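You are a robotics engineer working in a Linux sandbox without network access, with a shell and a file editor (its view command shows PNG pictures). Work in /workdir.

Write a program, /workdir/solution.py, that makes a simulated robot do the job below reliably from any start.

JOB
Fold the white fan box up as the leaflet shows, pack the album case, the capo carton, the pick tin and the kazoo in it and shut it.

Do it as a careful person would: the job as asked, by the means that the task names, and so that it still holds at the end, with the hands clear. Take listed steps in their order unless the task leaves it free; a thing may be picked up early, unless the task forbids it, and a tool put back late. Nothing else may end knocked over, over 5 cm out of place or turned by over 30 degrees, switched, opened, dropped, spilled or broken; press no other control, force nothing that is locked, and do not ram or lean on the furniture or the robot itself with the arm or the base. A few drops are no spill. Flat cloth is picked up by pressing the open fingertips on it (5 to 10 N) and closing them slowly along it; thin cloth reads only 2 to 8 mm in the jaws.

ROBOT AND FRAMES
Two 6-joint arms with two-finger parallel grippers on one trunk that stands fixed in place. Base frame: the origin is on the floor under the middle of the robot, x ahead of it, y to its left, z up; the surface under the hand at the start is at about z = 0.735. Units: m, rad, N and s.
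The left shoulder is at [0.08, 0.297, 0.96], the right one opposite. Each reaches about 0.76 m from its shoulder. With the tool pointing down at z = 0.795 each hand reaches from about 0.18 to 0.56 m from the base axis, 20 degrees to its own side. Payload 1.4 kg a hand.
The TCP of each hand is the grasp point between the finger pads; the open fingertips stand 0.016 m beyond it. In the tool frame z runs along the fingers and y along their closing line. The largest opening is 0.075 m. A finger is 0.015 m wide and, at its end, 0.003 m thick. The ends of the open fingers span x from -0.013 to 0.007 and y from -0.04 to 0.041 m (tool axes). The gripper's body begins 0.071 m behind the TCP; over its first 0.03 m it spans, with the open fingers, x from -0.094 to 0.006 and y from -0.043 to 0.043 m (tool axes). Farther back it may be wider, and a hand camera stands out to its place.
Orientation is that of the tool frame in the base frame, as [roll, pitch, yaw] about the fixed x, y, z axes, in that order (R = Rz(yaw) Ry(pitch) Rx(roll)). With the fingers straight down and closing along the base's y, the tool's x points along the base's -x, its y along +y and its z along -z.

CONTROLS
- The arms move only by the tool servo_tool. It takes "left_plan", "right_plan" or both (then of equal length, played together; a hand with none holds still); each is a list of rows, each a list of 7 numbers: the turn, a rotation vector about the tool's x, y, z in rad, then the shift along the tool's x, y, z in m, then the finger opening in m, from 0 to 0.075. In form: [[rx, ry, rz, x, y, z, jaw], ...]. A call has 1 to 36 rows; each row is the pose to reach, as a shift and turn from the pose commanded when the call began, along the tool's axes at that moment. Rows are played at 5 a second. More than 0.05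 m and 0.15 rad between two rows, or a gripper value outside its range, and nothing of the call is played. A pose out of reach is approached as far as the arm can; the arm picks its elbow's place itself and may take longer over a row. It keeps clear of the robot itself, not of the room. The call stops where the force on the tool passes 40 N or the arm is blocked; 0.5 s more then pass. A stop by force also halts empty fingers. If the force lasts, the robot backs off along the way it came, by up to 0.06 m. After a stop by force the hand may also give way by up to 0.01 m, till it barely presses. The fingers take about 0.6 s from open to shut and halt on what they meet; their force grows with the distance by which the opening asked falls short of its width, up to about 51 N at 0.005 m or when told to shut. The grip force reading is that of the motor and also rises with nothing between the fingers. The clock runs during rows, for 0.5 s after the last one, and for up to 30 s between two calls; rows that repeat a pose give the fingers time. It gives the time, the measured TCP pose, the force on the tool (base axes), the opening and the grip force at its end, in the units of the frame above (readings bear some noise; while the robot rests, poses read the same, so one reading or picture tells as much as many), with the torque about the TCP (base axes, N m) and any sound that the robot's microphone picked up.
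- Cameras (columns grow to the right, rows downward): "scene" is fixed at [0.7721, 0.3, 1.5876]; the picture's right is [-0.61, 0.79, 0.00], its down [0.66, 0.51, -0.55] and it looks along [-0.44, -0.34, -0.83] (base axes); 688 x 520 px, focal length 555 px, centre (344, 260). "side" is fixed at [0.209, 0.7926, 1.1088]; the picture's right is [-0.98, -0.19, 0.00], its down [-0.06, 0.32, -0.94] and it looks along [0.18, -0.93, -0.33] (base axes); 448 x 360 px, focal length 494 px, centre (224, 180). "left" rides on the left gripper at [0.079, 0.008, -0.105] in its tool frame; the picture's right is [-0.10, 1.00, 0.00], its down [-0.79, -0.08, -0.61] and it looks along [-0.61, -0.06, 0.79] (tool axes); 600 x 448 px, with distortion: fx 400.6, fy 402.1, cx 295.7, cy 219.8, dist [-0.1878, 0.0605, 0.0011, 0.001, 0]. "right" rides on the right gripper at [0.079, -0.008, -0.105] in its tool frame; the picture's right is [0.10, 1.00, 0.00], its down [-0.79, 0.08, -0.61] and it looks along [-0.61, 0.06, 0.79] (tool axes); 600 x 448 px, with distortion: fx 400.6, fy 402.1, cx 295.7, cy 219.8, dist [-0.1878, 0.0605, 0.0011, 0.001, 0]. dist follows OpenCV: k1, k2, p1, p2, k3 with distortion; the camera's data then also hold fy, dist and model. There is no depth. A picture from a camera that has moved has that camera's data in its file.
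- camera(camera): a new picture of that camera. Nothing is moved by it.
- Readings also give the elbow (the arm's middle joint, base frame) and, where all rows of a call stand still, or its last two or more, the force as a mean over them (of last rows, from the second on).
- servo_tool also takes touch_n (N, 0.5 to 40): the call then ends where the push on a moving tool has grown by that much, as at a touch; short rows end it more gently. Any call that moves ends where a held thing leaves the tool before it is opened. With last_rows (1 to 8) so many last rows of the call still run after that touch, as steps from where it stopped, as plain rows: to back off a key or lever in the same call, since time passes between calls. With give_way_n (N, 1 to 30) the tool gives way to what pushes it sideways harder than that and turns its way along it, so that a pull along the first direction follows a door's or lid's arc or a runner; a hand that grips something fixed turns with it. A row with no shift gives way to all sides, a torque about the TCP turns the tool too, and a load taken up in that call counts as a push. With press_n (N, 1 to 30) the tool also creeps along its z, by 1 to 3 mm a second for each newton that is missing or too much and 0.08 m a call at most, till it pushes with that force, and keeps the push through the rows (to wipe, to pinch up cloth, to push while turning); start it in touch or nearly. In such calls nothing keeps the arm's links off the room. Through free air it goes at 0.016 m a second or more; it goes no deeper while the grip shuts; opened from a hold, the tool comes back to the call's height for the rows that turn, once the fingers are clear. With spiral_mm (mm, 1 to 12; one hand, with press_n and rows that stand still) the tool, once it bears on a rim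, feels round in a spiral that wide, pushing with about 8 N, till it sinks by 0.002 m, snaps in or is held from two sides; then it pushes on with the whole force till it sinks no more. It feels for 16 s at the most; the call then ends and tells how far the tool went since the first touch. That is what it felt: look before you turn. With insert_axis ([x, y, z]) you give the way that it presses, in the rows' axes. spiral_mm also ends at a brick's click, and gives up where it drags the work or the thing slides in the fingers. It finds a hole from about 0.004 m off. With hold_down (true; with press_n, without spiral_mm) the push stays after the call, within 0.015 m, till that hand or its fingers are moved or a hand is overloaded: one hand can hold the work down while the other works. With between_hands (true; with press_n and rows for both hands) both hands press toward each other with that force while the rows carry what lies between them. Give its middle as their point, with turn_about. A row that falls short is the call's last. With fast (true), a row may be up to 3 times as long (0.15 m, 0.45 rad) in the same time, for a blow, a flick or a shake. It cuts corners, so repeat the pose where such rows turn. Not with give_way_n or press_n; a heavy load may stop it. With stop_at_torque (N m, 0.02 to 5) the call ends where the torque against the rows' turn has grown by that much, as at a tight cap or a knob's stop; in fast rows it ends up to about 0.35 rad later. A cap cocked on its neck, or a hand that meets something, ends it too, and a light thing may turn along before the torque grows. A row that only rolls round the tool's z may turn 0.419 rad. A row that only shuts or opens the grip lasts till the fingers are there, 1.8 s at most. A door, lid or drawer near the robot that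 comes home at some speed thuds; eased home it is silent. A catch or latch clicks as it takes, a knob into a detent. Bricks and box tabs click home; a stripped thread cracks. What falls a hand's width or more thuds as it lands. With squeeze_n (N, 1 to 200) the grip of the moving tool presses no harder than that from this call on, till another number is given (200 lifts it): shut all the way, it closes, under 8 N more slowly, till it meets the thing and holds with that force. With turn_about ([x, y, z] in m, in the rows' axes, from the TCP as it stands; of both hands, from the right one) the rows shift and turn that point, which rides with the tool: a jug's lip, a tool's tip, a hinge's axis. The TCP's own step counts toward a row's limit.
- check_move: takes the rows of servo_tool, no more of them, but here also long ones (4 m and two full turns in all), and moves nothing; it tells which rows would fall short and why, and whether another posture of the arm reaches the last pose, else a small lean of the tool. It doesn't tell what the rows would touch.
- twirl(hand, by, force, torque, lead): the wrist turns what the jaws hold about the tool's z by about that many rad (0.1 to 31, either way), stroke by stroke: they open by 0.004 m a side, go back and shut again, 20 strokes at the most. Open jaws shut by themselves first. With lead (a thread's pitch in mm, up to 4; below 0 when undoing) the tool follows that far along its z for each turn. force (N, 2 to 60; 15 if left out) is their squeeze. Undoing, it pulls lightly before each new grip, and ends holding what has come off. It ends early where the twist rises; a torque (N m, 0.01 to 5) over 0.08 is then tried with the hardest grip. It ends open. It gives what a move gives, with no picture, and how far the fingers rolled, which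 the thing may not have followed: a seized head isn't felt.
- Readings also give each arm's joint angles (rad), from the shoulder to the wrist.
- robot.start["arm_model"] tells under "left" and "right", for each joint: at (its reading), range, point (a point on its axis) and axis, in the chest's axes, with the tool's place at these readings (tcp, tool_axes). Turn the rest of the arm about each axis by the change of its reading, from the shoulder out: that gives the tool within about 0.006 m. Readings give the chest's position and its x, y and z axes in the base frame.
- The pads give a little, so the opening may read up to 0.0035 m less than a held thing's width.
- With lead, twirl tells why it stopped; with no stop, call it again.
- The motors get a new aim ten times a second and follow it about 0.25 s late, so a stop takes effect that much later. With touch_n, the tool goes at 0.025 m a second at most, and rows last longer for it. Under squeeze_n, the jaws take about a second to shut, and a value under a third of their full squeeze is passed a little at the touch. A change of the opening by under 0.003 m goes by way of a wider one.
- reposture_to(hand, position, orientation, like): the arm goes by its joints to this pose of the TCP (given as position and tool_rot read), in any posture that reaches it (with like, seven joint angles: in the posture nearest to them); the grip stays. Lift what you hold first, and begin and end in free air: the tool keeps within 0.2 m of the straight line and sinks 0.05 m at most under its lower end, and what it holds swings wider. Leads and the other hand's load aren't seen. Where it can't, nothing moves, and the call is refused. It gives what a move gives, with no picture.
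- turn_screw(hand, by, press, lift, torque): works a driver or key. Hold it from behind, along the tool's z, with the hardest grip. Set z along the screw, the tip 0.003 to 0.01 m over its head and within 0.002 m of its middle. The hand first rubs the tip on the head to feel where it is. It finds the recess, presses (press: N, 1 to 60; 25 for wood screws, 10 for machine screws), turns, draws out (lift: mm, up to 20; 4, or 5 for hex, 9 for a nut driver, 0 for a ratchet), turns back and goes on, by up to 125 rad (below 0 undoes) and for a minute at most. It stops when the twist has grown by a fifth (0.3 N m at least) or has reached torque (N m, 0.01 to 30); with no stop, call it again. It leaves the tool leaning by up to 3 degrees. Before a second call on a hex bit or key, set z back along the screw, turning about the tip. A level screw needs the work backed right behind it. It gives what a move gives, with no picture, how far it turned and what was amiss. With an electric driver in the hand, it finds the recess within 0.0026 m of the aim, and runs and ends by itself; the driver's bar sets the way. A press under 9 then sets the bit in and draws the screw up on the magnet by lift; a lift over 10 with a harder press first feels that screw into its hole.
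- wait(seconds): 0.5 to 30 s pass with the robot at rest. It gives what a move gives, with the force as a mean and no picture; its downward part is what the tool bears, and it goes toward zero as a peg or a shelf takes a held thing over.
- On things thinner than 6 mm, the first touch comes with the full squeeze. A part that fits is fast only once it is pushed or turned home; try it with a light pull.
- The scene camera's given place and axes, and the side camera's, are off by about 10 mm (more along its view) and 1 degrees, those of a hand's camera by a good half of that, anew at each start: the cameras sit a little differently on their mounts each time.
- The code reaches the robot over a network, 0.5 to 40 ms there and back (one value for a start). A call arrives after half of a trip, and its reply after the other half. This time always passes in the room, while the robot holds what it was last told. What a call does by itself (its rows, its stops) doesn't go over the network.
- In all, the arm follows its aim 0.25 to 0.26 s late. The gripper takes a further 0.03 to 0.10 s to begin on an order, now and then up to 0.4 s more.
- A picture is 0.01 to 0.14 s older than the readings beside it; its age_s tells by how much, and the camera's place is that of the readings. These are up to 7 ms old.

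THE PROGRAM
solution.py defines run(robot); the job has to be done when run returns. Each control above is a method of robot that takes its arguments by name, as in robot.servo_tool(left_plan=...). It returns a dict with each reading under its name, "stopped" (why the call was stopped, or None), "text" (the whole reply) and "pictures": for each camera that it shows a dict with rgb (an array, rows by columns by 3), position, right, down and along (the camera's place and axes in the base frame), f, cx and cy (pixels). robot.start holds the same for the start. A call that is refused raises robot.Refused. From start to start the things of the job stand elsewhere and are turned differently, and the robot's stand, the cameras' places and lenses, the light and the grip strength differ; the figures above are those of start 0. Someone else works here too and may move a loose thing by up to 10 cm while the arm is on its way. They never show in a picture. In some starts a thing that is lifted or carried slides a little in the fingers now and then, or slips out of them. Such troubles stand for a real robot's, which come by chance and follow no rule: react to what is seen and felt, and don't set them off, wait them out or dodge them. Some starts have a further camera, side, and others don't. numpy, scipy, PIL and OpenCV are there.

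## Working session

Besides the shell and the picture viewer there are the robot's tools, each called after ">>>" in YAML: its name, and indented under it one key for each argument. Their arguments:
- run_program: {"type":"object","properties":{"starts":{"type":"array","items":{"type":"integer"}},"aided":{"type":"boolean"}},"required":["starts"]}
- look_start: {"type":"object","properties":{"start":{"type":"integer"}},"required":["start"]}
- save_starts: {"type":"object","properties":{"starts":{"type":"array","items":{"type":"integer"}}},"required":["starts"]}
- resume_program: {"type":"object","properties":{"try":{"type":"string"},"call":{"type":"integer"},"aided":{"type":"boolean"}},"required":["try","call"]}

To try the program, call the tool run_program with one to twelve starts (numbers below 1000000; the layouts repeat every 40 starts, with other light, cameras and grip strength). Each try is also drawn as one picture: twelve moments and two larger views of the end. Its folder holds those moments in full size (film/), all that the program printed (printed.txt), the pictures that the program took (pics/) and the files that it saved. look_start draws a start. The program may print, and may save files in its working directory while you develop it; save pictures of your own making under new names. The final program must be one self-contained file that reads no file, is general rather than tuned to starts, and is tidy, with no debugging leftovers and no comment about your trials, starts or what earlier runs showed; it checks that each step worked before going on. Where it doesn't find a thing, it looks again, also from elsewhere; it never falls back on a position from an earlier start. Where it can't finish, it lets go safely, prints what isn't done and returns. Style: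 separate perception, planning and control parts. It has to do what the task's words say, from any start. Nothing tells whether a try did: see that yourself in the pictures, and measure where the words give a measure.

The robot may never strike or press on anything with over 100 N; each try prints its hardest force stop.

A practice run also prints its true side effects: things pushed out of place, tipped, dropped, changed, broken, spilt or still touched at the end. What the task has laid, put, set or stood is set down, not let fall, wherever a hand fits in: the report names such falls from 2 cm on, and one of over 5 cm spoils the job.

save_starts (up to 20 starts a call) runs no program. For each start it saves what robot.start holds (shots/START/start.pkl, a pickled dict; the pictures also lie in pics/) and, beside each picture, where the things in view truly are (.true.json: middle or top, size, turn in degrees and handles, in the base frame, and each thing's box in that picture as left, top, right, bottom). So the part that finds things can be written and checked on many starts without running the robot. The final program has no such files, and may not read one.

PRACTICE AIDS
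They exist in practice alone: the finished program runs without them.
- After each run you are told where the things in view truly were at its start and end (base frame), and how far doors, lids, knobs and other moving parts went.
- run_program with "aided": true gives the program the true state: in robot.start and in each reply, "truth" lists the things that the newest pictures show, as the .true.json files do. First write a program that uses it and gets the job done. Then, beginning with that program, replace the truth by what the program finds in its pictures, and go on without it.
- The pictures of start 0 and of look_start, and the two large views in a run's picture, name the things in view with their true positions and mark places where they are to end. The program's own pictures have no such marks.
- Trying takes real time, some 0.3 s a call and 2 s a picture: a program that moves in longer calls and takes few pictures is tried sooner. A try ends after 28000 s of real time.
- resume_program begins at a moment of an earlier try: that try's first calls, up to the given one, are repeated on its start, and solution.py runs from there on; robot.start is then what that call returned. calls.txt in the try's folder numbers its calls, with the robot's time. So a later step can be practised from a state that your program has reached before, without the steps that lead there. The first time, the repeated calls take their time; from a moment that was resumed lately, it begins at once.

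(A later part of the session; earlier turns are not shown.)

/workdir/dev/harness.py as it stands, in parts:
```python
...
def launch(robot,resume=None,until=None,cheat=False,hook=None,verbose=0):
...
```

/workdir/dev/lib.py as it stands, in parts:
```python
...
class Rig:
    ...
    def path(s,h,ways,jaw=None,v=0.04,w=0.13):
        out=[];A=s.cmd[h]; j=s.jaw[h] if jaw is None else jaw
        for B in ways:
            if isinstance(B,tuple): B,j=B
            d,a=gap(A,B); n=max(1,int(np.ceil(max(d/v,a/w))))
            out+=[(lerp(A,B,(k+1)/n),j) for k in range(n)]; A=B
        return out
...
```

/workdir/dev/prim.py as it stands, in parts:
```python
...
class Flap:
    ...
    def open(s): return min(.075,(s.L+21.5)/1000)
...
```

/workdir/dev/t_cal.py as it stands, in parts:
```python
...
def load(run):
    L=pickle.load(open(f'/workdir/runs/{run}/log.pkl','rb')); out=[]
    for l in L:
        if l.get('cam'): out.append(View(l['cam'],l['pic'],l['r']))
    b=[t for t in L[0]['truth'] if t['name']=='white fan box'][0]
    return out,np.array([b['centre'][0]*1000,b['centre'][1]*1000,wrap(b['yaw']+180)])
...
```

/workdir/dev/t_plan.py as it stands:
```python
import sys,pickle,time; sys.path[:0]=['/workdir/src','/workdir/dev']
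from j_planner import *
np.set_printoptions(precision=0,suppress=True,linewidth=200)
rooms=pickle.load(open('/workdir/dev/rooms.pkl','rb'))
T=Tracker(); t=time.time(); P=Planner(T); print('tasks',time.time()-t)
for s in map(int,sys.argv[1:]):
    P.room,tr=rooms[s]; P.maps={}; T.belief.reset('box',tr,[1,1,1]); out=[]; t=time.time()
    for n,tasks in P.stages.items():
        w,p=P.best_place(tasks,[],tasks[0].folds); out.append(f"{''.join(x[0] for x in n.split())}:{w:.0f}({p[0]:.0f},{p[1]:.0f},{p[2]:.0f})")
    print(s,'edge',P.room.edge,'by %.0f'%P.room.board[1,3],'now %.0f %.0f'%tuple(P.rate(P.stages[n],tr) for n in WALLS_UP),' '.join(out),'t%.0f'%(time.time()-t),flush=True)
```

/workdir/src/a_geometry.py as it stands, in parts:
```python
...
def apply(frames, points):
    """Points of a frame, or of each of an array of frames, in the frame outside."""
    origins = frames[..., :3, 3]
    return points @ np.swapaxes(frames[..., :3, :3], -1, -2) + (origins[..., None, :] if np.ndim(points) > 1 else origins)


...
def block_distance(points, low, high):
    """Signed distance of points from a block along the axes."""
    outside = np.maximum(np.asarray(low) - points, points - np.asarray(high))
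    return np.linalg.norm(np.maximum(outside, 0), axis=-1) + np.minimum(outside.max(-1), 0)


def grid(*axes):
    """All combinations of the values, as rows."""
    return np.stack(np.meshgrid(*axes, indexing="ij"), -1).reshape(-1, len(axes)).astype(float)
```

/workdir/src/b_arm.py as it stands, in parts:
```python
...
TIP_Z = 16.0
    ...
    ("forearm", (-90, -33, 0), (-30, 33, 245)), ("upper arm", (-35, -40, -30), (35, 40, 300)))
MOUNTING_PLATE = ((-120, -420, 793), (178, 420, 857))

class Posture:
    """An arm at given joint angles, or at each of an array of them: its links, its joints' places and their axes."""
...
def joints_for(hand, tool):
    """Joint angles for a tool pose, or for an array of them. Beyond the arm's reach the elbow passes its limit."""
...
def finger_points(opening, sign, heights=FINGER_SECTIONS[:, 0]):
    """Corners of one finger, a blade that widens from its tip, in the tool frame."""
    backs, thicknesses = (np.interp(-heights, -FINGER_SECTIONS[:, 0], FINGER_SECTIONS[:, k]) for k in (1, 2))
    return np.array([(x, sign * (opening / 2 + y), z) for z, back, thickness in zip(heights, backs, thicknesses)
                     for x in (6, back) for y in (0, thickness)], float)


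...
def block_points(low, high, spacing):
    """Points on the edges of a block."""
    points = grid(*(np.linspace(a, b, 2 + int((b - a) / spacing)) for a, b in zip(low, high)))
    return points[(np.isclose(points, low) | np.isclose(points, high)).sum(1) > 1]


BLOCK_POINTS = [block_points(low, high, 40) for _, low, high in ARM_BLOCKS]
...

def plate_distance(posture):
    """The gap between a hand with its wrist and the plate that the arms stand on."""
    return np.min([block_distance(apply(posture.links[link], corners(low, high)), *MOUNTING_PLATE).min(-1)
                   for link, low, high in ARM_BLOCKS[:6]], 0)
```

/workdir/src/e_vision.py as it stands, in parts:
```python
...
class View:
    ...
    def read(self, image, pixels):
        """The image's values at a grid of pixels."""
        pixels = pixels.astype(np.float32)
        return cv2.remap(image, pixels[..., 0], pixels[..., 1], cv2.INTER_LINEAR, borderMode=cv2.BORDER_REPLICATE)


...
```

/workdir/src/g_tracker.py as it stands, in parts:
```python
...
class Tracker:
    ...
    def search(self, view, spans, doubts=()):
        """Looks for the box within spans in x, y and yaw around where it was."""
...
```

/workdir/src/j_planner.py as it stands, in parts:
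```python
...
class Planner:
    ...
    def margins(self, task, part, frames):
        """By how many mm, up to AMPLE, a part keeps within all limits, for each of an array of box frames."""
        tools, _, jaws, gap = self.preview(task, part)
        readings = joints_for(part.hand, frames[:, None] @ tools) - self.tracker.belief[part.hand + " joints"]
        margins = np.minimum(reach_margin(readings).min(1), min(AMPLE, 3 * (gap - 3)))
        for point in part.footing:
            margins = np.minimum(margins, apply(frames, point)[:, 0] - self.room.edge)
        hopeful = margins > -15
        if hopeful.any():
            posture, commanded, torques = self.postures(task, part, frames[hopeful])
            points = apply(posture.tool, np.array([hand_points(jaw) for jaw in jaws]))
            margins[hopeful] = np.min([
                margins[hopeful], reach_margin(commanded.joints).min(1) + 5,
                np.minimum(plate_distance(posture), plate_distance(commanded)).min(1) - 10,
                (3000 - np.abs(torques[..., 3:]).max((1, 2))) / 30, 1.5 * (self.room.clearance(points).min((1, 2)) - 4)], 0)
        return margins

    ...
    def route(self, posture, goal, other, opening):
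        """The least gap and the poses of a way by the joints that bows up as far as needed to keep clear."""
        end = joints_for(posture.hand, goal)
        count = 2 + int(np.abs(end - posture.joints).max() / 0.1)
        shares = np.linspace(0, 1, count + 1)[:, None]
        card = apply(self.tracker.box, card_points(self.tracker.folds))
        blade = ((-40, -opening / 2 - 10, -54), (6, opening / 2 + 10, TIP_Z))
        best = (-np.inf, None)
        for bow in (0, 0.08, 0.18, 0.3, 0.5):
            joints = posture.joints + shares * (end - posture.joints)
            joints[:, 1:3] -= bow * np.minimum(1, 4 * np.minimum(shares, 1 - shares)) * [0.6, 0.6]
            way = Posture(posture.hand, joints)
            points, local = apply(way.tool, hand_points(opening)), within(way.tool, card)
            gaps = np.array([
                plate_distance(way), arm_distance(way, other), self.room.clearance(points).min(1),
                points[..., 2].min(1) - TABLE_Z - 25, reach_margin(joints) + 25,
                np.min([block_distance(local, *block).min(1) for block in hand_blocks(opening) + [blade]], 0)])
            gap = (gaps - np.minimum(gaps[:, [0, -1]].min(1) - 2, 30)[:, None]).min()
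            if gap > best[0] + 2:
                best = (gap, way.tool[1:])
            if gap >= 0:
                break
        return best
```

>>> run_program:
  starts: [0]
  aided: true

```text
start 0: the program ran to its end; ended at 15 s after 503 calls; force stops 0; side effects: none; picture: runs/061_start0/film.png
truly, at the start (base frame, m): white fan box middle [0.335, -0.064, 0.736], turned -172.0 degrees; album case middle [0.357, 0.255, 0.754], turned -84.0 degrees; white fan box inside top [0.335, -0.066, 0.738], turned -172.0 degrees; capo carton middle [0.432, 0.265, 0.755], turned -81.0 degrees; pick tin middle [0.279, 0.245, 0.753], turned -87.0 degrees; kazoo middle [0.501, 0.274, 0.756], turned -86.0 degrees; white fan box right side middle [0.218, -0.081, 0.736], turned to 0.0 degrees (shut 90.0, open 0.0); white fan box front wall middle [0.32, 0.043, 0.736], turned to -0.0 degrees (shut 90.0, open 0.0); white fan box right front ear middle [0.203, 0.026, 0.736], turned to -0.0 degrees (shut 90.0, open 0.0); white fan box wall top middle [0.316, 0.073, 0.736], turned to -0.0 degrees (shut 90.0, open 0.0); white fan box inner wall middle [0.312, 0.102, 0.736], turned to 0.0 degrees (shut 90.0, open 0.0); white fan box right back ear middle [0.233, -0.187, 0.736], turned to 0.0 degrees (shut 90.0, open 0.0); white fan box back wall middle [0.35, -0.171, 0.736], turned to -0.0 degrees (shut 90.0, open 0.0); white fan box left side middle [0.452, -0.048, 0.736], turned to 0.0 degrees (shut 90.0, open 0.0); white fan box left front ear middle [0.437, 0.059, 0.736], turned to -0.0 degrees (shut 90.0, open 0.0); goods board middle [0.39, 0.259, 0.739], turned -82.0 degrees
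truly, at the end (base frame, m): white fan box middle [0.335, -0.064, 0.736], turned -172.0 degrees; album case middle [0.357, 0.255, 0.754], turned -84.0 degrees; white fan box inside top [0.335, -0.066, 0.738], turned -172.0 degrees; capo carton middle [0.432, 0.265, 0.755], turned -81.0 degrees; pick tin middle [0.279, 0.245, 0.753], turned -87.0 degrees; kazoo middle [0.501, 0.274, 0.756], turned -86.0 degrees; white fan box lid middle [0.364, -0.273, 0.736], turned to 0.0 degrees (shut 90.0, open 0.0); white fan box back wall middle [0.35, -0.171, 0.736], turned to -0.0 degrees (shut 90.0, open 0.0); white fan box right lid wing middle [0.258, -0.292, 0.736], turned to 0.0 degrees (shut 90.0, open 0.0); white fan box right back ear middle [0.233, -0.187, 0.736], turned to 0.0 degrees (shut 90.0, open 0.0); white fan box lid flap middle [0.378, -0.371, 0.736], turned to 0.0 degrees (shut 90.0, open 0.0); white fan box left lid wing middle [0.471, -0.262, 0.736], turned to 0.0 degrees (shut 90.0, open 0.0); white fan box left back ear middle [0.467, -0.154, 0.736], turned to 0.0 degrees (shut 90.0, open 0.0); white fan box right side middle [0.218, -0.081, 0.736], turned to 0.0 degrees (shut 90.0, open 0.0); white fan box left side middle [0.452, -0.048, 0.736], turned to 0.0 degrees (shut 90.0, open 0.0); goods board middle [0.39, 0.259, 0.739], turned -82.0 degrees
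truly, parts that move: white fan box right side turns from 90 (shut) to 0 (open) degrees: 0 at the start, 0 to 0 on the way, 0 at the end; white fan box front wall turns from 90 (shut) to 0 (open) degrees: -0 at the start, -0 to -0 on the way, -0 at the end; white fan box right front ear turns from 90 (shut) to 0 (open) degrees: -0 at the start, -0 to -0 on the way, -0 at the end; white fan box wall top turns from 90 (shut) to 0 (open) degrees: -0 at the start, -0 to -0 on the way, -0 at the end; white fan box inner wall turns from 90 (shut) to 0 (open) degrees: 0 at the start, 0 to 0 on the way, 0 at the end; white fan box right back ear turns from 90 (shut) to 0 (open) degrees: 0 at the start, 0 to 0 on the way, 0 at the end; white fan box back wall turns from 90 (shut) to 0 (open) degrees: -0 at the start, -0 to -0 on the way, -0 at the end; white fan box left side turns from 90 (shut) to 0 (open) degrees: 0 at the start, 0 to 0 on the way, 0 at the end
```

```bash
cd /workdir; python - <<'E'
import pickle,glob,re,collections
o=pickle.load(open(sorted(glob.glob('runs/*/probe.pkl'))[-1],'rb'))
c=collections.Counter(re.sub(r'-?[\d.]+','#',t)[:330] for _,t in o)
for k,v in c.most_common(12): print(v,k)
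E
```

```text
369 every row is in reach
76 right hand would fall short: row # (row #: the arm would meet the robot's body; short by # m and # rad; no clear posture reaches the last pose from here)
48 right hand would fall short: row # (row #: the arm would meet the robot's body; short by # m and # rad; no clear posture reaches the last pose from here; it does with the tool turned by [#, #, #] rad about the base axes)
7 right hand would fall short: row # (row #: the arm would meet the robot's body; short by # m and # rad; another posture of the arm reaches the last pose)
```

```bash
cd /workdir; cat > dev/t_probe.py <<'E'
import pickle,glob,re,sys; sys.path.insert(0,'src')
from m_job import *
np.set_printoptions(precision=0,suppress=True,linewidth=200)
o=pickle.load(open('runs/061_start0/probe.pkl','rb'))
T=np.array([t for t,_ in o]); bad=np.array(['short' in x for _,x in o]); short=np.array([float(re.search(r'short by ([\d.]+)',x).group(1))*1e3 if 'short' in x else 0 for _,x in o])
P=Posture('right',joints_for('right',T)); d=plate_distance(P)
for lo,hi in((-15,-5),(-5,0),(0,5),(5,10),(10,15),(15,20),(20,30),(30,50),(50,200)):
    m=(d>=lo)&(d<hi); print(lo,hi,m.sum(),bad[m].sum())
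for i in np.where(bad&(d>10))[0]:
    t=T[i]; print(i,round(d[i]),short[i],t[:3,3],'cam',apply(t,np.array([85,0,-115])),'body',apply(t,np.array([-44,0,-100])),'wrist',P.places[i,3],np.degrees(P.joints[i]),'other' if 'another' in o[i][1] else '')
E
python dev/t_probe.py
```

```text
-15 -5 29 20
-5 0 13 9
0 5 15 4
5 10 9 7
10 15 20 8
15 20 14 9
20 30 15 4
30 50 66 24
50 200 316 46
1 86 20.0 [135. -28. 874.] cam [ 129. -122.  982.] body [133.   8. 977.] wrist [ 130.   -3. 1117.] [ 77.  12. 116.  48.  91. -12.] 
2 17 85.0 [ 207. -400.  843.] cam [ 108. -312.  897.] body [ 189. -398.  950.] wrist [ 129. -355. 1070.] [-38. -39. 165.  22.  88.   8.] 
11 37 70.0 [ 131. -323.  847.] cam [ 107. -369.  980.] body [ 180. -273.  931.] wrist [ 214. -257. 1066.] [ 16. -14. 154.  55.  95. -35.] 
27 10 84.0 [ 138. -439.  768.] cam [ 117. -417.  908.] body [ 206. -484.  841.] wrist [ 249. -521.  969.] [-49.  32. 131.  41.  98. -12.] other
28 97 5.0 [ 175. -310.  940.] cam [ 108. -294. 1065.] body [ 177. -391. 1013.] wrist [ 175. -435. 1142.] [-50. -19. 138.  75.  63.   8.] 
39 55 50.0 [ 157. -314.  847.] cam [ 119. -244.  965.] body [ 175. -359.  945.] wrist [ 176. -363. 1085.] [-29. -25. 156.  51.  87.  36.] 
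43 102 45.0 [ 133. -307.  930.] cam [ 151. -341. 1067.] body [ 118. -231. 1007.] wrist [ 127. -188. 1140.] [ 59. -32. 146.  83. 103. -45.] 
44 110 71.0 [ 134. -379.  922.] cam [  80. -448. 1035.] body [ 111. -324. 1014.] wrist [  67. -304. 1146.] [ -29.  -69.  152.   78.   87. -107.] 
45 73 10.0 [184. -64. 874.] cam [ 123.  -57. 1003.] body [ 227. -121.  957.] wrist [ 221. -152. 1092.] [ 43.  -4. 139.  34.  73.  79.] 
51 21 21.0 [ 191. -155.  835.] cam [ 139. -270.  901.] body [ 201. -164.  943.] wrist [ 172. -210. 1071.] [ 39. -19. 156.  21.  74. -19.] 
53 47 45.0 [ 167. -269.  838.] cam [ 168. -384.  924.] body [ 175. -256.  947.] wrist [ 178. -276. 1084.] [ 11. -29. 158.  51.  73. -75.] 
63 86 129.0 [ 136. -453.  950.] cam [  55. -337.  967.] body [ 124. -410. 1049.] wrist [  73. -320. 1145.] [-58. -64. 152.  45.  93.  -9.] 
64 30 25.0 [184. -37. 835.] cam [133. -35. 969.] body [ 222. -109.  908.] wrist [ 212. -153. 1039.] [ 44.   4. 146.  13.  68.  92.] 
71 119 40.0 [ 137. -400.  935.] cam [ 118. -292. 1027.] body [  85. -417. 1030.] wrist [  60. -382. 1161.] [-90. -46. 146.  65.  67.  19.] 
73 131 8.0 [ 173. -309.  921.] cam [ 254. -241. 1017.] body [ 180. -348. 1022.] wrist [ 222. -358. 1156.] [-20. -21. 136.  82.  94. 105.] 
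82 127 29.0 [ 153. -202.  943.] cam [  88. -300. 1025.] body [ 194. -227. 1042.] wrist [ 189. -261. 1174.] [ 17. -31. 138.  67.  63. -16.] 
84 20 11.0 [ 226. -351.  823.] cam [ 166. -276.  929.] body [ 212. -397.  921.] wrist [ 181. -391. 1058.] [-37. -14. 157.  26.  78.  35.] 
87 80 79.0 [ 168. -411.  880.] cam [  61. -378.  969.] body [ 189. -395.  986.] wrist [ 157. -368. 1120.] [-35. -34. 151.  45.  93. -28.] other
91 49 54.0 [184. 110. 839.] cam [143.  20. 943.] body [192. 141. 943.] wrist [ 184.  127. 1083.] [74. 43. 76. 54. 93.  5.] 
94 42 22.0 [ 202. -358.  820.] cam [ 267. -296.  931.] body [ 196. -404.  918.] wrist [ 219. -418. 1056.] [-37.  -2. 148.  46.  92.  86.] 
97 38 79.0 [ 152. -257.  849.] cam [  71. -317.  950.] body [ 197. -287.  944.] wrist [ 201. -313. 1080.] [ -5. -22. 155.  49.  68. -18.] 
108 72 68.0 [ 170. -190.  923.] cam [  57. -271.  958.] body [ 171. -248. 1015.] wrist [ 109. -295. 1124.] [  6. -57. 156.  50.  55.  -0.] 
109 47 46.0 [ 169. -360.  859.] cam [ 192. -265.  962.] body [ 112. -366.  952.] wrist [  77. -325. 1081.] [-55. -66. 167.  57.  86.  76.] 
115 14 81.0 [ 133. -319.  838.] cam [  77. -222.  927.] body [  79. -351.  927.] wrist [  41. -351. 1057.] [-110.  -53.  171.   67.   58.  -21.] 
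130 99 8.0 [ 211. -336.  926.] cam [ 176. -211.  986.] body [ 159. -335. 1022.] wrist [  91. -304. 1138.] [ -6. -63. 153.  58. 111.  83.] 
133 129 48.0 [ 193. -400.  950.] cam [  73. -349. 1008.] body [ 179. -404. 1058.] wrist [ 125. -371. 1182.] [-47. -41. 140.  56.  75. -17.] 
140 71 50.0 [ 181. -273.  905.] cam [  74. -316.  989.] body [ 201. -344.  985.] wrist [ 197. -391. 1109.] [-34. -19. 146.  63.  52. -22.] 
142 20 99.0 [ 198. -412.  880.] cam [ 107. -304.  903.] body [ 153. -400.  979.] wrist [  82. -330. 1077.] [-53. -63. 167.  31.  78.  11.] 
146 63 64.0 [ 137. -449.  845.] cam [ 202. -384.  954.] body [ 167. -507.  933.] wrist [ 207. -539. 1062.] [-58.  13. 128.  59. 105.  47.] 
148 47 14.0 [ 182. -375.  857.] cam [ 244. -411.  981.] body [ 201. -299.  933.] wrist [ 252. -270. 1059.] [  9.  -4. 148.  59. 108. -91.] 
154 37 24.0 [ 186. -159.  856.] cam [  86. -102.  941.] body [ 162. -207.  951.] wrist [ 111. -239. 1076.] [ 51. -43. 165.  34. 107. 101.] 
156 75 8.0 [ 134. -346.  895.] cam [  79. -434.  993.] body [ 193. -373.  983.] wrist [ 232. -422. 1107.] [-35.  -7. 138.  75.  75. -64.] 
160 63 50.0 [ 157. -241.  854.] cam [ 152. -317.  975.] body [ 165. -190.  951.] wrist [ 170. -182. 1091.] [ 47. -18. 150.  52.  91. -37.] 
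177 13 37.0 [ 183. -150.  809.] cam [223. -89. 932.] body [ 221. -212.  890.] wrist [ 265. -217. 1021.] [ 22.  10. 146.  41.  71. 105.] 
182 15 20.0 [235.  42. 829.] cam [196. -56. 925.] body [191.  74. 923.] wrist [ 159.   49. 1055.] [ 74.  29. 107.  30. 111. -22.] 
183 108 17.0 [ 159. -273.  898.] cam [  96. -261. 1026.] body [ 220. -267.  989.] wrist [ 245. -259. 1127.] [ 12. -15. 139.  66.  92.  15.] 
189 78 4.0 [ 194. -308.  884.] cam [ 134. -396.  979.] body [ 172. -271.  985.] wrist [ 125. -282. 1117.] [ 15. -51. 157.  54.  92. -58.] 
190 156 53.0 [ 155. -379.  969.] cam [  34. -339. 1033.] body [ 149. -377. 1078.] wrist [ 101. -345. 1205.] [-48. -49. 136.  69.  77. -27.] other
194 38 100.0 [ 136. -183.  867.] cam [  28. -253.  928.] body [  94. -146.  960.] wrist [  52. -143. 1086.] [ 93. -18. 151.  49. 128.  38.] 
197 73 17.0 [ 173. -291.  871.] cam [ 114. -336.  994.] body [ 234. -297.  961.] wrist [ 262. -310. 1098.] [ -3.  -8. 141.  59.  80. -19.] 
200 16 23.0 [ 220. -478.  780.] cam [ 158. -528.  899.] body [ 222. -418.  872.] wrist [ 193. -392. 1007.] [-35.   3. 160.   1.  94. -98.] 
201 23 20.0 [ 258. -384.  752.] cam [ 301. -355.  885.] body [ 222. -445.  835.] wrist [ 224. -472.  972.] [-46.  25. 144.  20.  75.  82.] 
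205 110 24.0 [ 151. -408.  941.] cam [ 106. -295. 1017.] body [ 208. -374. 1028.] wrist [ 230. -337. 1154.] [-12. -20. 137.  70. 128.  27.] 
213 18 60.0 [ 133. -239.  833.] cam [  93. -158.  944.] body [ 200. -227.  918.] wrist [ 247. -188. 1045.] [ 31.   4. 145.  57.  98.  61.] 
220 50 41.0 [192.   3. 856.] cam [219. -82. 968.] body [139.  19. 951.] wrist [ 119.  -10. 1086.] [ 78.  13. 122.  32. 102. -53.] 
222 36 49.0 [ 167. -323.  825.] cam [ 133. -238.  934.] body [ 174. -361.  927.] wrist [ 165. -356. 1067.] [-28. -27. 161.  41.  90.  44.] 
224 69 58.0 [ 152. -435.  841.] cam [  99. -551.  906.] body [ 190. -465.  939.] wrist [ 215. -534. 1057.] [ -56.   14.  128.   69.   75. -106.] 
227 156 10.0 [ 182. -303.  974.] cam [ 157. -192. 1060.] body [ 131. -319. 1069.] wrist [  73. -300. 1195.] [ -1. -62. 140.  78. 105.  98.] 
228 13 39.0 [ 173. -162.  861.] cam [ 154. -180. 1001.] body [165. -75. 926.] wrist [ 168.  -13. 1050.] [ 69.  20. 123.  63. 106. -14.] 
232 64 19.0 [ 180. -334.  959.] cam [ 101. -329. 1078.] body [ 141. -238.  994.] wrist [ 122. -164. 1099.] [ 65. -22. 151.  81. 135.  -8.] 
238 66 42.0 [ 171. -452.  877.] cam [ 152. -391. 1004.] body [ 106. -500.  950.] wrist [  75. -512. 1082.] [-86.  -4. 141.  47.  62.  32.] 
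250 131 8.0 [ 165. -259.  935.] cam [ 144. -138. 1008.] body [ 164. -262. 1044.] wrist [ 168. -230. 1178.] [ 33. -33. 137.  84. 111. 115.] 
252 44 3.0 [ 208. -136.  839.] cam [148. -84. 958.] body [ 223. -187.  935.] wrist [ 207. -203. 1073.] [ 33. -11. 150.  31.  86.  89.] 
254 37 34.0 [ 156. -106.  870.] cam [  32. -115.  942.] body [ 148. -173.  956.] wrist [  94. -242. 1066.] [ 59. -47. 168.  21.  99.  83.] 
279 15 98.0 [ 135. -423.  826.] cam [ 149. -471.  960.] body [ 149. -352.  908.] wrist [ 161. -334. 1045.] [ -19.  -25.  167.   41.  108. -106.] 
291 22 36.0 [ 161. -268.  907.] cam [  82. -260. 1026.] body [ 120. -359.  951.] wrist [  95. -432. 1059.] [-75. -19. 159.  70.  51.  -1.] 
293 127 9.0 [ 191. -334.  957.] cam [ 120. -393. 1066.] body [ 155. -272. 1039.] wrist [ 106. -270. 1167.] [ 33. -53. 146.  70. 115. -50.] 
304 50 55.0 [ 149. -475.  797.] cam [  88. -551.  902.] body [ 206. -499.  887.] wrist [ 235. -550. 1015.] [-55.  25. 125.  54.  85. -77.] 
315 17 11.0 [ 211. -253.  823.] cam [ 218. -392.  855.] body [ 214. -285.  928.] wrist [ 231. -331. 1050.] [ -10.   -7.  153.   45.   51. -107.] 
316 100 123.0 [ 141. -433.  929.] cam [  29. -365.  985.] body [ 101. -466. 1025.] wrist [  59. -463. 1151.] [-90. -23. 139.  63.  52. -39.] other
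320 19 43.0 [ 144. -365.  791.] cam [  59. -429.  887.] body [ 187. -403.  885.] wrist [ 203. -451. 1014.] [-47.   9. 149.  41.  72. -59.] 
331 43 51.0 [ 150. -108.  858.] cam [  47. -133.  954.] body [148. -52. 952.] wrist [ 129.  -20. 1084.] [ 76.  12. 124.  55. 114.  38.] 
332 112 72.0 [ 163. -278.  952.] cam [  37. -329.  994.] body [ 133. -267. 1056.] wrist [  60. -300. 1170.] [ 39. -68. 146.  69. 107.   3.] 
336 44 86.0 [164. 111. 853.] cam [102.  58. 971.] body [166. 168. 946.] wrist [ 155.  193. 1083.] [ 79.  60.  45.  84. 103.  18.] 
338 104 38.0 [ 168. -281.  890.] cam [  93. -299. 1011.] body [ 217. -267.  987.] wrist [ 226. -265. 1127.] [ 12. -20. 142.  61.  90.  -3.] 
343 51 51.0 [ 181. -470.  817.] cam [ 246. -408.  928.] body [ 182. -520.  914.] wrist [ 204. -540. 1051.] [-59.  15. 129.  48.  98.  60.] other
363 12 62.0 [ 165. -185.  812.] cam [ 137. -283.  912.] body [ 144. -153.  914.] wrist [ 123. -175. 1051.] [ 63. -16. 160.  24.  98. -25.] 
368 36 55.0 [158.   2. 884.] cam [ 115. -127.  927.] body [ 83.  -6. 963.] wrist [  45.  -79. 1067.] [ 94.   1. 141.   4. 130. -19.] 
374 58 16.0 [ 195. -236.  849.] cam [ 249. -301.  965.] body [ 183. -190.  948.] wrist [ 196. -179. 1087.] [ 42. -12. 147.  52.  89. -78.] 
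375 86 6.0 [ 199. -264.  912.] cam [  91. -241. 1004.] body [ 214. -197.  997.] wrist [ 207. -155. 1126.] [ 45. -10. 136.  65. 122.  25.] 
379 30 90.0 [136. -20. 856.] cam [ 42. -91. 937.] body [ 97.  27. 946.] wrist [  60.   36. 1076.] [ 90.  22. 112.  50. 123.  26.] 
382 36 19.0 [ 156. -361.  867.] cam [ 175. -375. 1008.] body [ 129. -454.  916.] wrist [ 134. -539. 1026.] [-73.  14. 138.  64.  73.  36.] 
386 62 6.0 [206. -18. 846.] cam [229. -96. 964.] body [213.  31. 943.] wrist [ 225.   42. 1083.] [ 64.  30.  99.  57.  85. -32.] 
392 109 45.0 [ 145. -214.  954.] cam [  63. -168. 1062.] body [ 106. -285. 1027.] wrist [  46. -293. 1149.] [-26. -76. 150.  83.  60.  57.] 
396 34 81.0 [ 140. -158.  832.] cam [ 228. -256.  889.] body [ 152. -164.  941.] wrist [ 176. -188. 1072.] [ 44. -15. 153.  42.  60. -86.] 
398 43 80.0 [ 181. -456.  818.] cam [ 118. -401.  934.] body [ 133. -522.  891.] wrist [ 101. -551. 1019.] [-81.  16. 138.  36.  57.   7.] other
404 30 74.0 [ 163. -338.  847.] cam [  85. -330.  966.] body [ 171. -417.  922.] wrist [ 170. -467. 1050.] [-57.  -1. 148.  51.  65.  -9.] 
405 51 29.0 [ 167. -186.  870.] cam [  69. -123.  953.] body [ 141. -231.  966.] wrist [  91. -258. 1092.] [ 53. -56. 163.  51. 110. 106.] 
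417 86 49.0 [ 191. -310.  917.] cam [  70. -332.  988.] body [ 191. -374. 1006.] wrist [ 168. -408. 1132.] [-45. -25. 144.  64.  52. -28.] 
418 97 22.0 [ 192. -289.  923.] cam [ 170. -399. 1011.] body [ 128. -276. 1010.] wrist [  59. -300. 1129.] [  9. -74. 155.  67.  78. -99.] 
422 96 18.0 [ 143. -226.  937.] cam [  80. -237. 1064.] body [ 183. -296. 1011.] wrist [ 197. -330. 1143.] [-12. -29. 144.  74.  63.  22.] 
435 55 33.0 [137. -14. 884.] cam [  73.  -12. 1012.] body [177. -75. 965.] wrist [ 168. -119. 1097.] [ 59.  -6. 140.  29.  77.  97.] 
443 41 52.0 [ 180. -406.  824.] cam [ 121. -417.  954.] body [ 186. -500.  879.] wrist [ 193. -579.  991.] [-65.  30. 125.  58.  66.  -8.] 
446 41 36.0 [ 178. -248.  822.] cam [ 216. -149.  918.] body [ 191. -276.  927.] wrist [ 221. -262. 1063.] [ 13. -12. 153.  52.  96. 115.] 
456 14 71.0 [182.  34. 828.] cam [116. -74. 896.] body [153.  45. 933.] wrist [ 120.    0. 1060.] [ 79.  18. 122.  18. 110.   3.] 
459 121 26.0 [ 224. -324.  949.] cam [  96. -296. 1005.] body [ 202. -354. 1052.] wrist [ 135. -343. 1172.] [-30. -44. 143.  54.  69.   1.] 
462 17 50.0 [ 135. -129.  820.] cam [  17. -107.  897.] body [ 143. -109.  927.] wrist [ 123.  -89. 1062.] [ 73.   2. 142.  42. 112.  76.] 
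465 24 22.0 [ 161. -413.  837.] cam [  87. -375.  953.] body [ 212. -364.  921.] wrist [ 216. -335. 1054.] [-13. -11. 156.  34. 116. -23.] 
476 86 31.0 [ 180. -430.  864.] cam [ 207. -370.  991.] body [ 189. -493.  953.] wrist [ 209. -521. 1089.] [-56.   7. 129.  59.  91.  40.] 
491 64 29.0 [ 149. -468.  809.] cam [  99. -539.  922.] body [ 217. -530.  869.] wrist [ 260. -612.  974.] [-57.  42. 108.  71.  83. -53.] 
493 18 14.0 [ 201. -115.  802.] cam [146. -38. 909.] body [ 229. -138.  905.] wrist [ 233. -127. 1045.] [ 45.   9. 138.  37.  95.  96.] 
```

```bash
cd /workdir; cat > dev/t_probe.py <<'E'
import pickle,glob,re,sys; sys.path.insert(0,'src')
from m_job import *
from scipy.optimize import differential_evolution as de
np.set_printoptions(precision=0,suppress=True,linewidth=200)
o=pickle.load(open('runs/061_start0/probe.pkl','rb'))
T=np.array([t for t,_ in o]); bad=np.array(['short' in x for _,x in o])
P=Posture('right',joints_for('right',T))
hand=np.vstack([finger_points(75,-1),finger_points(75,1)]+[block_points(l,h,25) for _,l,h in ARM_BLOCKS[:3]])
pts=apply(T,hand)
def dist(p):
    a=block_distance(pts,(-200,-p[2],700),(p[0],p[2],p[1])).min(1)
    b=block_distance(pts,(-200,-300-p[5],700),(p[3],-300+p[5],p[4])).min(1)
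    return np.minimum(a,b)
def loss(p):
    d=dist(p); return (np.clip(1+d[bad]/6,0,2).sum()*2+np.clip(1-d[~bad]/6,0,2).sum())
r=de(loss,[(100,230),(800,950),(380,520),(80,220),(900,1100),(30,200)],maxiter=25,popsize=10,seed=1,polish=False); print(r.x,r.fun)
d=dist(r.x)
for lo,hi in((-100,-10),(-10,0),(0,5),(5,10),(10,20),(20,30),(30,50),(50,300)):
    m=(d>=lo)&(d<hi); print(lo,hi,m.sum(),bad[m].sum())
for i in np.where(bad&(d>10))[0][:25]:
    t=T[i]; print(i,round(d[i]),t[:3,3],'cam',apply(t,np.array([85,0,-115])),np.degrees(P.joints[i]))
for i in np.where(~bad&(d<-8))[0][:12]:
    t=T[i]; print('ok',i,round(d[i]),t[:3,3],'cam',apply(t,np.array([85,0,-115])),np.degrees(P.joints[i]))
E
OMP_NUM_THREADS=1 python dev/t_probe.py
```

```text
[ 160.  860.  456.   99. 1073.   61.] 70.03391590529321
-100 -10 107 100
-10 0 37 24
0 5 24 6
5 10 21 1
10 20 49 0
20 30 27 0
30 50 74 0
50 300 161 0
ok 16 -40 [ 183. -243.  966.] cam [  77. -293. 1049.] [ 37. -39. 133.  68. 101.   2.]
ok 19 -11 [ 206. -257.  860.] cam [ 108. -154.  876.] [ 51.  -3. 145.  61. 135.  98.]
ok 24 -8 [ 134. -441.  972.] cam [  35. -442. 1075.] [-29. -64. 148.  64. 106. -80.]
ok 78 -13 [ 277. -236.  784.] cam [ 161. -231.  868.] [ 31.  12. 145.  15. 114.  13.]
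ok 104 -15 [ 187. -199.  979.] cam [ 161. -338.  998.] [ 42. -79. 152.  52.  81. -55.]
ok 165 -19 [ 152. -353.  955.] cam [  28. -405. 1003.] [-63. -41. 137.  84.  56. -82.]
ok 365 -29 [ 134. -159.  971.] cam [  67. -259. 1049.] [ 85. -31. 131.  67. 114.   9.]
ok 415 -15 [ 143. -222.  937.] cam [ 113. -331. 1025.] [ 17. -25. 136.  74.  64. -36.]
```

```bash
cd /workdir; python - <<'E'
import re
p='src/b_arm.py'; s=open(p).read()
s=s.replace("MOUNTING_PLATE = ((-120, -420, 793), (178, 420, 857))","MOUNTING_PLATE = ((-120, -456, 793), (175, 456, 858))\nLEFT_TURRET = ((0, 238, 858), (100, 362, 1075))")
i=s.index("def plate_distance")
s=s[:i]+'''HAND_CLOUD = np.vstack([*BLOCK_POINTS[:3], grid([-4], (-40, 40), (TIP_Z, -30))])


def body_distance(tools):
    """The gap from a hand to the plate that the arms stand on and to their turrets."""
    points = apply(tools, HAND_CLOUD)
    points[..., 1] = np.abs(points[..., 1])
    return np.minimum(block_distance(points, *MOUNTING_PLATE), block_distance(points, *LEFT_TURRET)).min(-1)
'''
open(p,'w').write(s)
p='src/j_planner.py'; s=open(p).read()
s=s.replace("np.minimum(plate_distance(posture), plate_distance(commanded))","np.minimum(body_distance(posture.tool), body_distance(commanded.tool))").replace("plate_distance(way)","body_distance(way.tool)")
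open(p,'w').write(s)
E
grep -n plate_distance -r src dev/dry2.py dev/t_plan.py; sed -i 's/plate_distance(\([a-zA-Z_\[\]]*\))/body_distance(\1.tool)/' dev/dry2.py; cat dev/dry2.py
cat > solution.py <<'E'
import sys; sys.path.insert(0,'/workdir/dev')
import harness
def run(robot): harness.launch(robot,until='front wall',cheat=True)
E
```

```text
dev/dry2.py:32:        for key,v,lim in [('arms',arm_distance(P['left'],P['right']).min(),12)]+[(w+h[0],v,l) for h in Q for w,v,l in(('plate',plate_distance(P[h]).min(),8),('reach',reach_margin(Q[h]).min(),-4))]:
"""dry run: ideal robot, expectations come true"""
import sys,pickle,time,traceback; sys.path[:0]=['/workdir/src','/workdir/dev']
import m_job as J
from m_job import *
from harness import describe
np.set_printoptions(precision=0,suppress=True,linewidth=200)
rooms=pickle.load(open('/workdir/dev/rooms.pkl','rb'))
class Fake:
    Refused=ValueError
    def __init__(s,k):
        s.start=pickle.load(open(f'/workdir/shots/{k}/start.pkl','rb')); s.n=0; s.warn={}
    def reply(s):
        r=dict(stopped=None,text='heard: click',time=0); s.n+=1
        for h in HANDS:
            a=s.job.rig.arms[h]; M=Posture(h,a.joints).tool
            r.update({h+'_position':M[:3,3]/1000,h+'_tool_rot':Rotation.from_matrix(M[:3,:3]).as_euler('xyz'),h+'_width':s.width(h,a)/1000,h+'_grip_force':40})
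        return r
    def width(s,h,a):
        f=[x.name for x in traceback.extract_stack()]
        return 67 if 'lift_flat' in f else 47 if 'overfold' in f else max(a.jaw,2.4)
    def servo_tool(s,**k):
        rig=s.job.rig; where=[x.name for x in traceback.extract_stack() if x.filename.endswith(('m_job.py','l_worker.py'))and x.name not in('do',)][-1]
        Q={}
        for h in HANDS:
            if h+'_plan' in k:
                rows=np.array(k[h+'_plan']); assert len(rows)<=36 and np.isfinite(rows).all()
                M=np.array([s.cmd[h]@pose(rotation(r[:3]),r[3:6]*1000) for r in rows]); 
                for A,B in zip([s.cmd[h],*M],M): d,a=separation(A,B); assert d<50 and a<8.59,(d,a)
                s.cmd[h]=M[-1]; Q[h]=joints_for(h,M)
        n=len(next(iter(Q.values())))
        P={h:Posture(h,Q[h] if h in Q else np.tile(joints_for(h,s.cmd[h]),(n,1))) for h in HANDS}
        for key,v,lim in [('arms',arm_distance(P['left'],P['right']).min(),12)]+[(w+h[0],v,l) for h in Q for w,v,l in(('plate',plate_distance(P[h]).min(),8),('reach',reach_margin(Q[h]).min(),-4))]:
            if v<lim: s.warn[where+':'+key]=min(round(v),s.warn.get(where+':'+key,99))
        return s.reply()
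    def wait(s,**k): return s.reply()
    def reposture_to(s,hand,position,orientation):
        M=pose(Rotation.from_euler('xyz',orientation).as_matrix(),np.array(position)*1000); s.__dict__.setdefault('cmd',{})[hand]=M; s.job.rig.arms[hand].joints=joints_for(hand,M); return s.reply()
def dry(k,verbose):
    F=Fake(k); job=Job(F); F.job=job; room,tr=rooms[k]; out=[]; t=time.time(); pics=[0]
    def view(c): pics[0]+=1
    job.rig.view=view; job.tracker.correct=lambda v,d=():True; job.tracker.fit_fingers=lambda v:None
    def find(sp): job.tracker.belief.reset('box',tr,1)
    job.find_box=find
    def mr(v): job.planner.room=room
    job.map_room=mr
    carry=job.carry
    def carried(g): carry(g); out.append('>%.0f,%.0f,%.0f'%tuple(job.tracker.belief['box']))
    job.carry=carried; ins=job.insist
    def step(n,s,tr_): out.append('|'+''.join(w[0] for w in n.split())); ins(n,s,tr_)
    job.insist=step; gr=job.get_ready
    def ready(task):
        w,p=job.choose(task); d=' '.join(map(describe,p))+' %.0f'%w
        if (verbose or w<8) and d!=out[-1]: out.append(d)
        return gr(task)
    job.get_ready=ready
    if hasattr(J,'Goods'): import dry_goods; dry_goods.patch(job,J,k)
    try: job.work()
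    except (Unfinished,Interrupted) as e: out.append('FAIL '+str(e))
    print(k,'e%.0f by%.0f'%(room.edge,room.board[1,3]),tr,' '.join(out),F.warn,'calls',F.n,'pics',pics[0],'t%.0f'%(time.time()-t),flush=True)
if __name__=='__main__':
    for k in sys.argv[2:]: dry(int(k),int(sys.argv[1]))
```

>>> run_program:
  starts: [0]
  aided: true

```text
start 0: the program ran to its end; ended at 359 s after 132 calls; force stops 1, the hardest at 40 N; side effects: none; picture: runs/062_start0/film.png
truly, at the start (base frame, m): white fan box middle [0.335, -0.064, 0.736], turned -172.0 degrees; album case middle [0.357, 0.255, 0.754], turned -84.0 degrees; white fan box inside top [0.335, -0.066, 0.738], turned -172.0 degrees; capo carton middle [0.432, 0.265, 0.755], turned -81.0 degrees; pick tin middle [0.279, 0.245, 0.753], turned -87.0 degrees; kazoo middle [0.501, 0.274, 0.756], turned -86.0 degrees; white fan box right side middle [0.218, -0.081, 0.736], turned to 0.0 degrees (shut 90.0, open 0.0); white fan box front wall middle [0.32, 0.043, 0.736], turned to -0.0 degrees (shut 90.0, open 0.0); white fan box right front ear middle [0.203, 0.026, 0.736], turned to -0.0 degrees (shut 90.0, open 0.0); white fan box wall top middle [0.316, 0.073, 0.736], turned to -0.0 degrees (shut 90.0, open 0.0); white fan box inner wall middle [0.312, 0.102, 0.736], turned to 0.0 degrees (shut 90.0, open 0.0); white fan box right back ear middle [0.233, -0.187, 0.736], turned to 0.0 degrees (shut 90.0, open 0.0); white fan box back wall middle [0.35, -0.171, 0.736], turned to -0.0 degrees (shut 90.0, open 0.0); white fan box left side middle [0.452, -0.048, 0.736], turned to 0.0 degrees (shut 90.0, open 0.0); white fan box left front ear middle [0.437, 0.059, 0.736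], turned to -0.0 degrees (shut 90.0, open 0.0); goods board middle [0.39, 0.259, 0.739], turned -82.0 degrees
truly, at the end (base frame, m): white fan box middle [0.421, -0.127, 0.737], turned -172.0 degrees; album case middle [0.357, 0.255, 0.754], turned -84.0 degrees; white fan box inside top [0.421, -0.128, 0.738], turned -172.0 degrees; capo carton middle [0.432, 0.265, 0.755], turned -81.0 degrees; pick tin middle [0.279, 0.245, 0.753], turned -87.0 degrees; kazoo middle [0.501, 0.274, 0.756], turned -86.0 degrees; white fan box right front ear middle [0.34, -0.054, 0.77], turned to 80.9 degrees (shut 90.0, open 0.0); white fan box inner wall middle [0.398, 0.039, 0.736], turned to 0.2 degrees (shut 90.0, open 0.0); white fan box wall top middle [0.402, 0.01, 0.737], turned to 0.3 degrees (shut 90.0, open 0.0); white fan box front wall middle [0.406, -0.019, 0.737], turned to -0.6 degrees (shut 90.0, open 0.0); white fan box left front ear middle [0.482, -0.032, 0.771], turned to 74.9 degrees (shut 90.0, open 0.0); white fan box right side middle [0.324, -0.14, 0.763], turned to 75.7 degrees (shut 90.0, open 0.0); white fan box right back ear middle [0.363, -0.217, 0.769], turned to 83.5 degrees (shut 90.0, open 0.0); white fan box left side middle [0.52, -0.113, 0.762], turned to 71.3 degrees (shut 90.0, open 0.0); goods board middle [0.39, 0.259, 0.739], turned -82.0 degrees; white fan box left back ear middle [0.504, -0.198, 0.771], turned to 83.4 degrees (shut 90.0, open 0.0)
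truly, parts that move: white fan box right side turns from 90 (shut) to 0 (open) degrees: 0 at the start, 0 to 129.9 on the way, 75.7 at the end; white fan box front wall turns from 90 (shut) to 0 (open) degrees: -0 at the start, -0.9 to 0.7 on the way, -0.6 at the end; white fan box right front ear turns from 90 (shut) to 0 (open) degrees: -0 at the start, -1.2 to 139.6 on the way, 80.9 at the end; white fan box wall top turns from 90 (shut) to 0 (open) degrees: -0 at the start, -0.1 to 0.3 on the way, 0.3 at the end; white fan box inner wall turns from 90 (shut) to 0 (open) degrees: 0 at the start, -0.1 to 0.4 on the way, 0.2 at the end; white fan box right back ear turns from 90 (shut) to 0 (open) degrees: 0 at the start, -0.3 to 142.1 on the way, 83.5 at the end; white fan box back wall turns from 90 (shut) to 0 (open) degrees: -0 at the start, -0.3 to 0.4 on the way, 0.2 at the end; white fan box left side turns from 90 (shut) to 0 (open) degrees: 0 at the start, 0 to 131.5 on the way, 71.3 at the end
 [3] sc box [340 -57   8] e[5.4 7.  0.1] 
 [5] r box [334 -64   8] e[-1.  -0.   0.1] 
 [7] r box [332 -68   8] e[-2.9 -3.5  0.3] 
far wall @25 t46
   Lifter-r(f1 l0)
 [32] r box [334 -65   8] e[-2.2 -1.3  0.5] FS=10/11
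 [36] r box [329 -66   9] e[-1.4 -0.7  0.8] FS=22/24
 [40] r box [326 -66   9] e[-0.9 -1.4  0.2] FS=35/35
   Bender-r(f1 l0)
 [46] r box [329 -64  10] e[-1.4 -1.4  0.8] FS=77/78
near wall @46 t120
  carry to [ 395. -195.    0.]
   Lifter-r(f1 l0)
  [55] ['lift_flat:34'] stopped in row 7 (right hand): the force on the tool passed its limit at 40 N (the readings are from after the stop); the commanded pose is now the me
  interrupted: stopped in row 7 (right hand): the force on the tool passed 
 [66] r box [ 414 -189   -2] e[-1.5  1.1  1.2] NS=13/13
 [70] r box [ 416 -189   -2] e[-2.1  1.4  1.1] NS=26/26
 [74] r box [ 417 -188   -2] e[-1.8  1.6  0.9] NS=34/34
   Bender-r(f1 l-10)
 [82] r box [ 416 -186   -2] e[-2.   2.9  0.9] NS=76/77
near back ear @82 t241
   Sweeper-r(y-90 0 0) Presser-l(y-2 5 -35)
 [93] r+l box [ 417 -188   -1] e[-2.8  1.5  0.6] NS=72/71 nbe=84/84
far back ear @93 t266
 [103] r+l box [ 414 -189   -3] e[-2.   0.3  1.5] fbe=84/84
far front ear @103 t288
  carry to [ 420. -120.   10.]
   Sweeper-l(y-3 12 -24) Presser-r(y1 5 20)
 [121] l+r box [ 417 -124    9] e[-3.6  2.7  1. ] ffe=75/75
near front ear @121 t335
   Sweeper-r(y90 0 12) Presser-l(y-2 5 -35)
 [132] r+l box [ 416 -125    9] e[-4.7  1.6  0.6] FS=72/71 nfe=82/81
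end @ 132
```

```bash
cd /workdir; sed -i 's/plate_distance(P\[h\])/body_distance(P[h].tool)/' dev/dry2.py; grep -c body_distance dev/dry2.py
cat > solution.py <<'E'
import sys; sys.path.insert(0,'/workdir/dev')
import harness
def run(robot): harness.launch(robot)
E
export OMP_NUM_THREADS=1; (nohup python dev/dry2.py 0 $(seq 0 39) > dev/dry_all.txt 2>&1 &) ; sleep 1; echo started
```

```text
1
started
```

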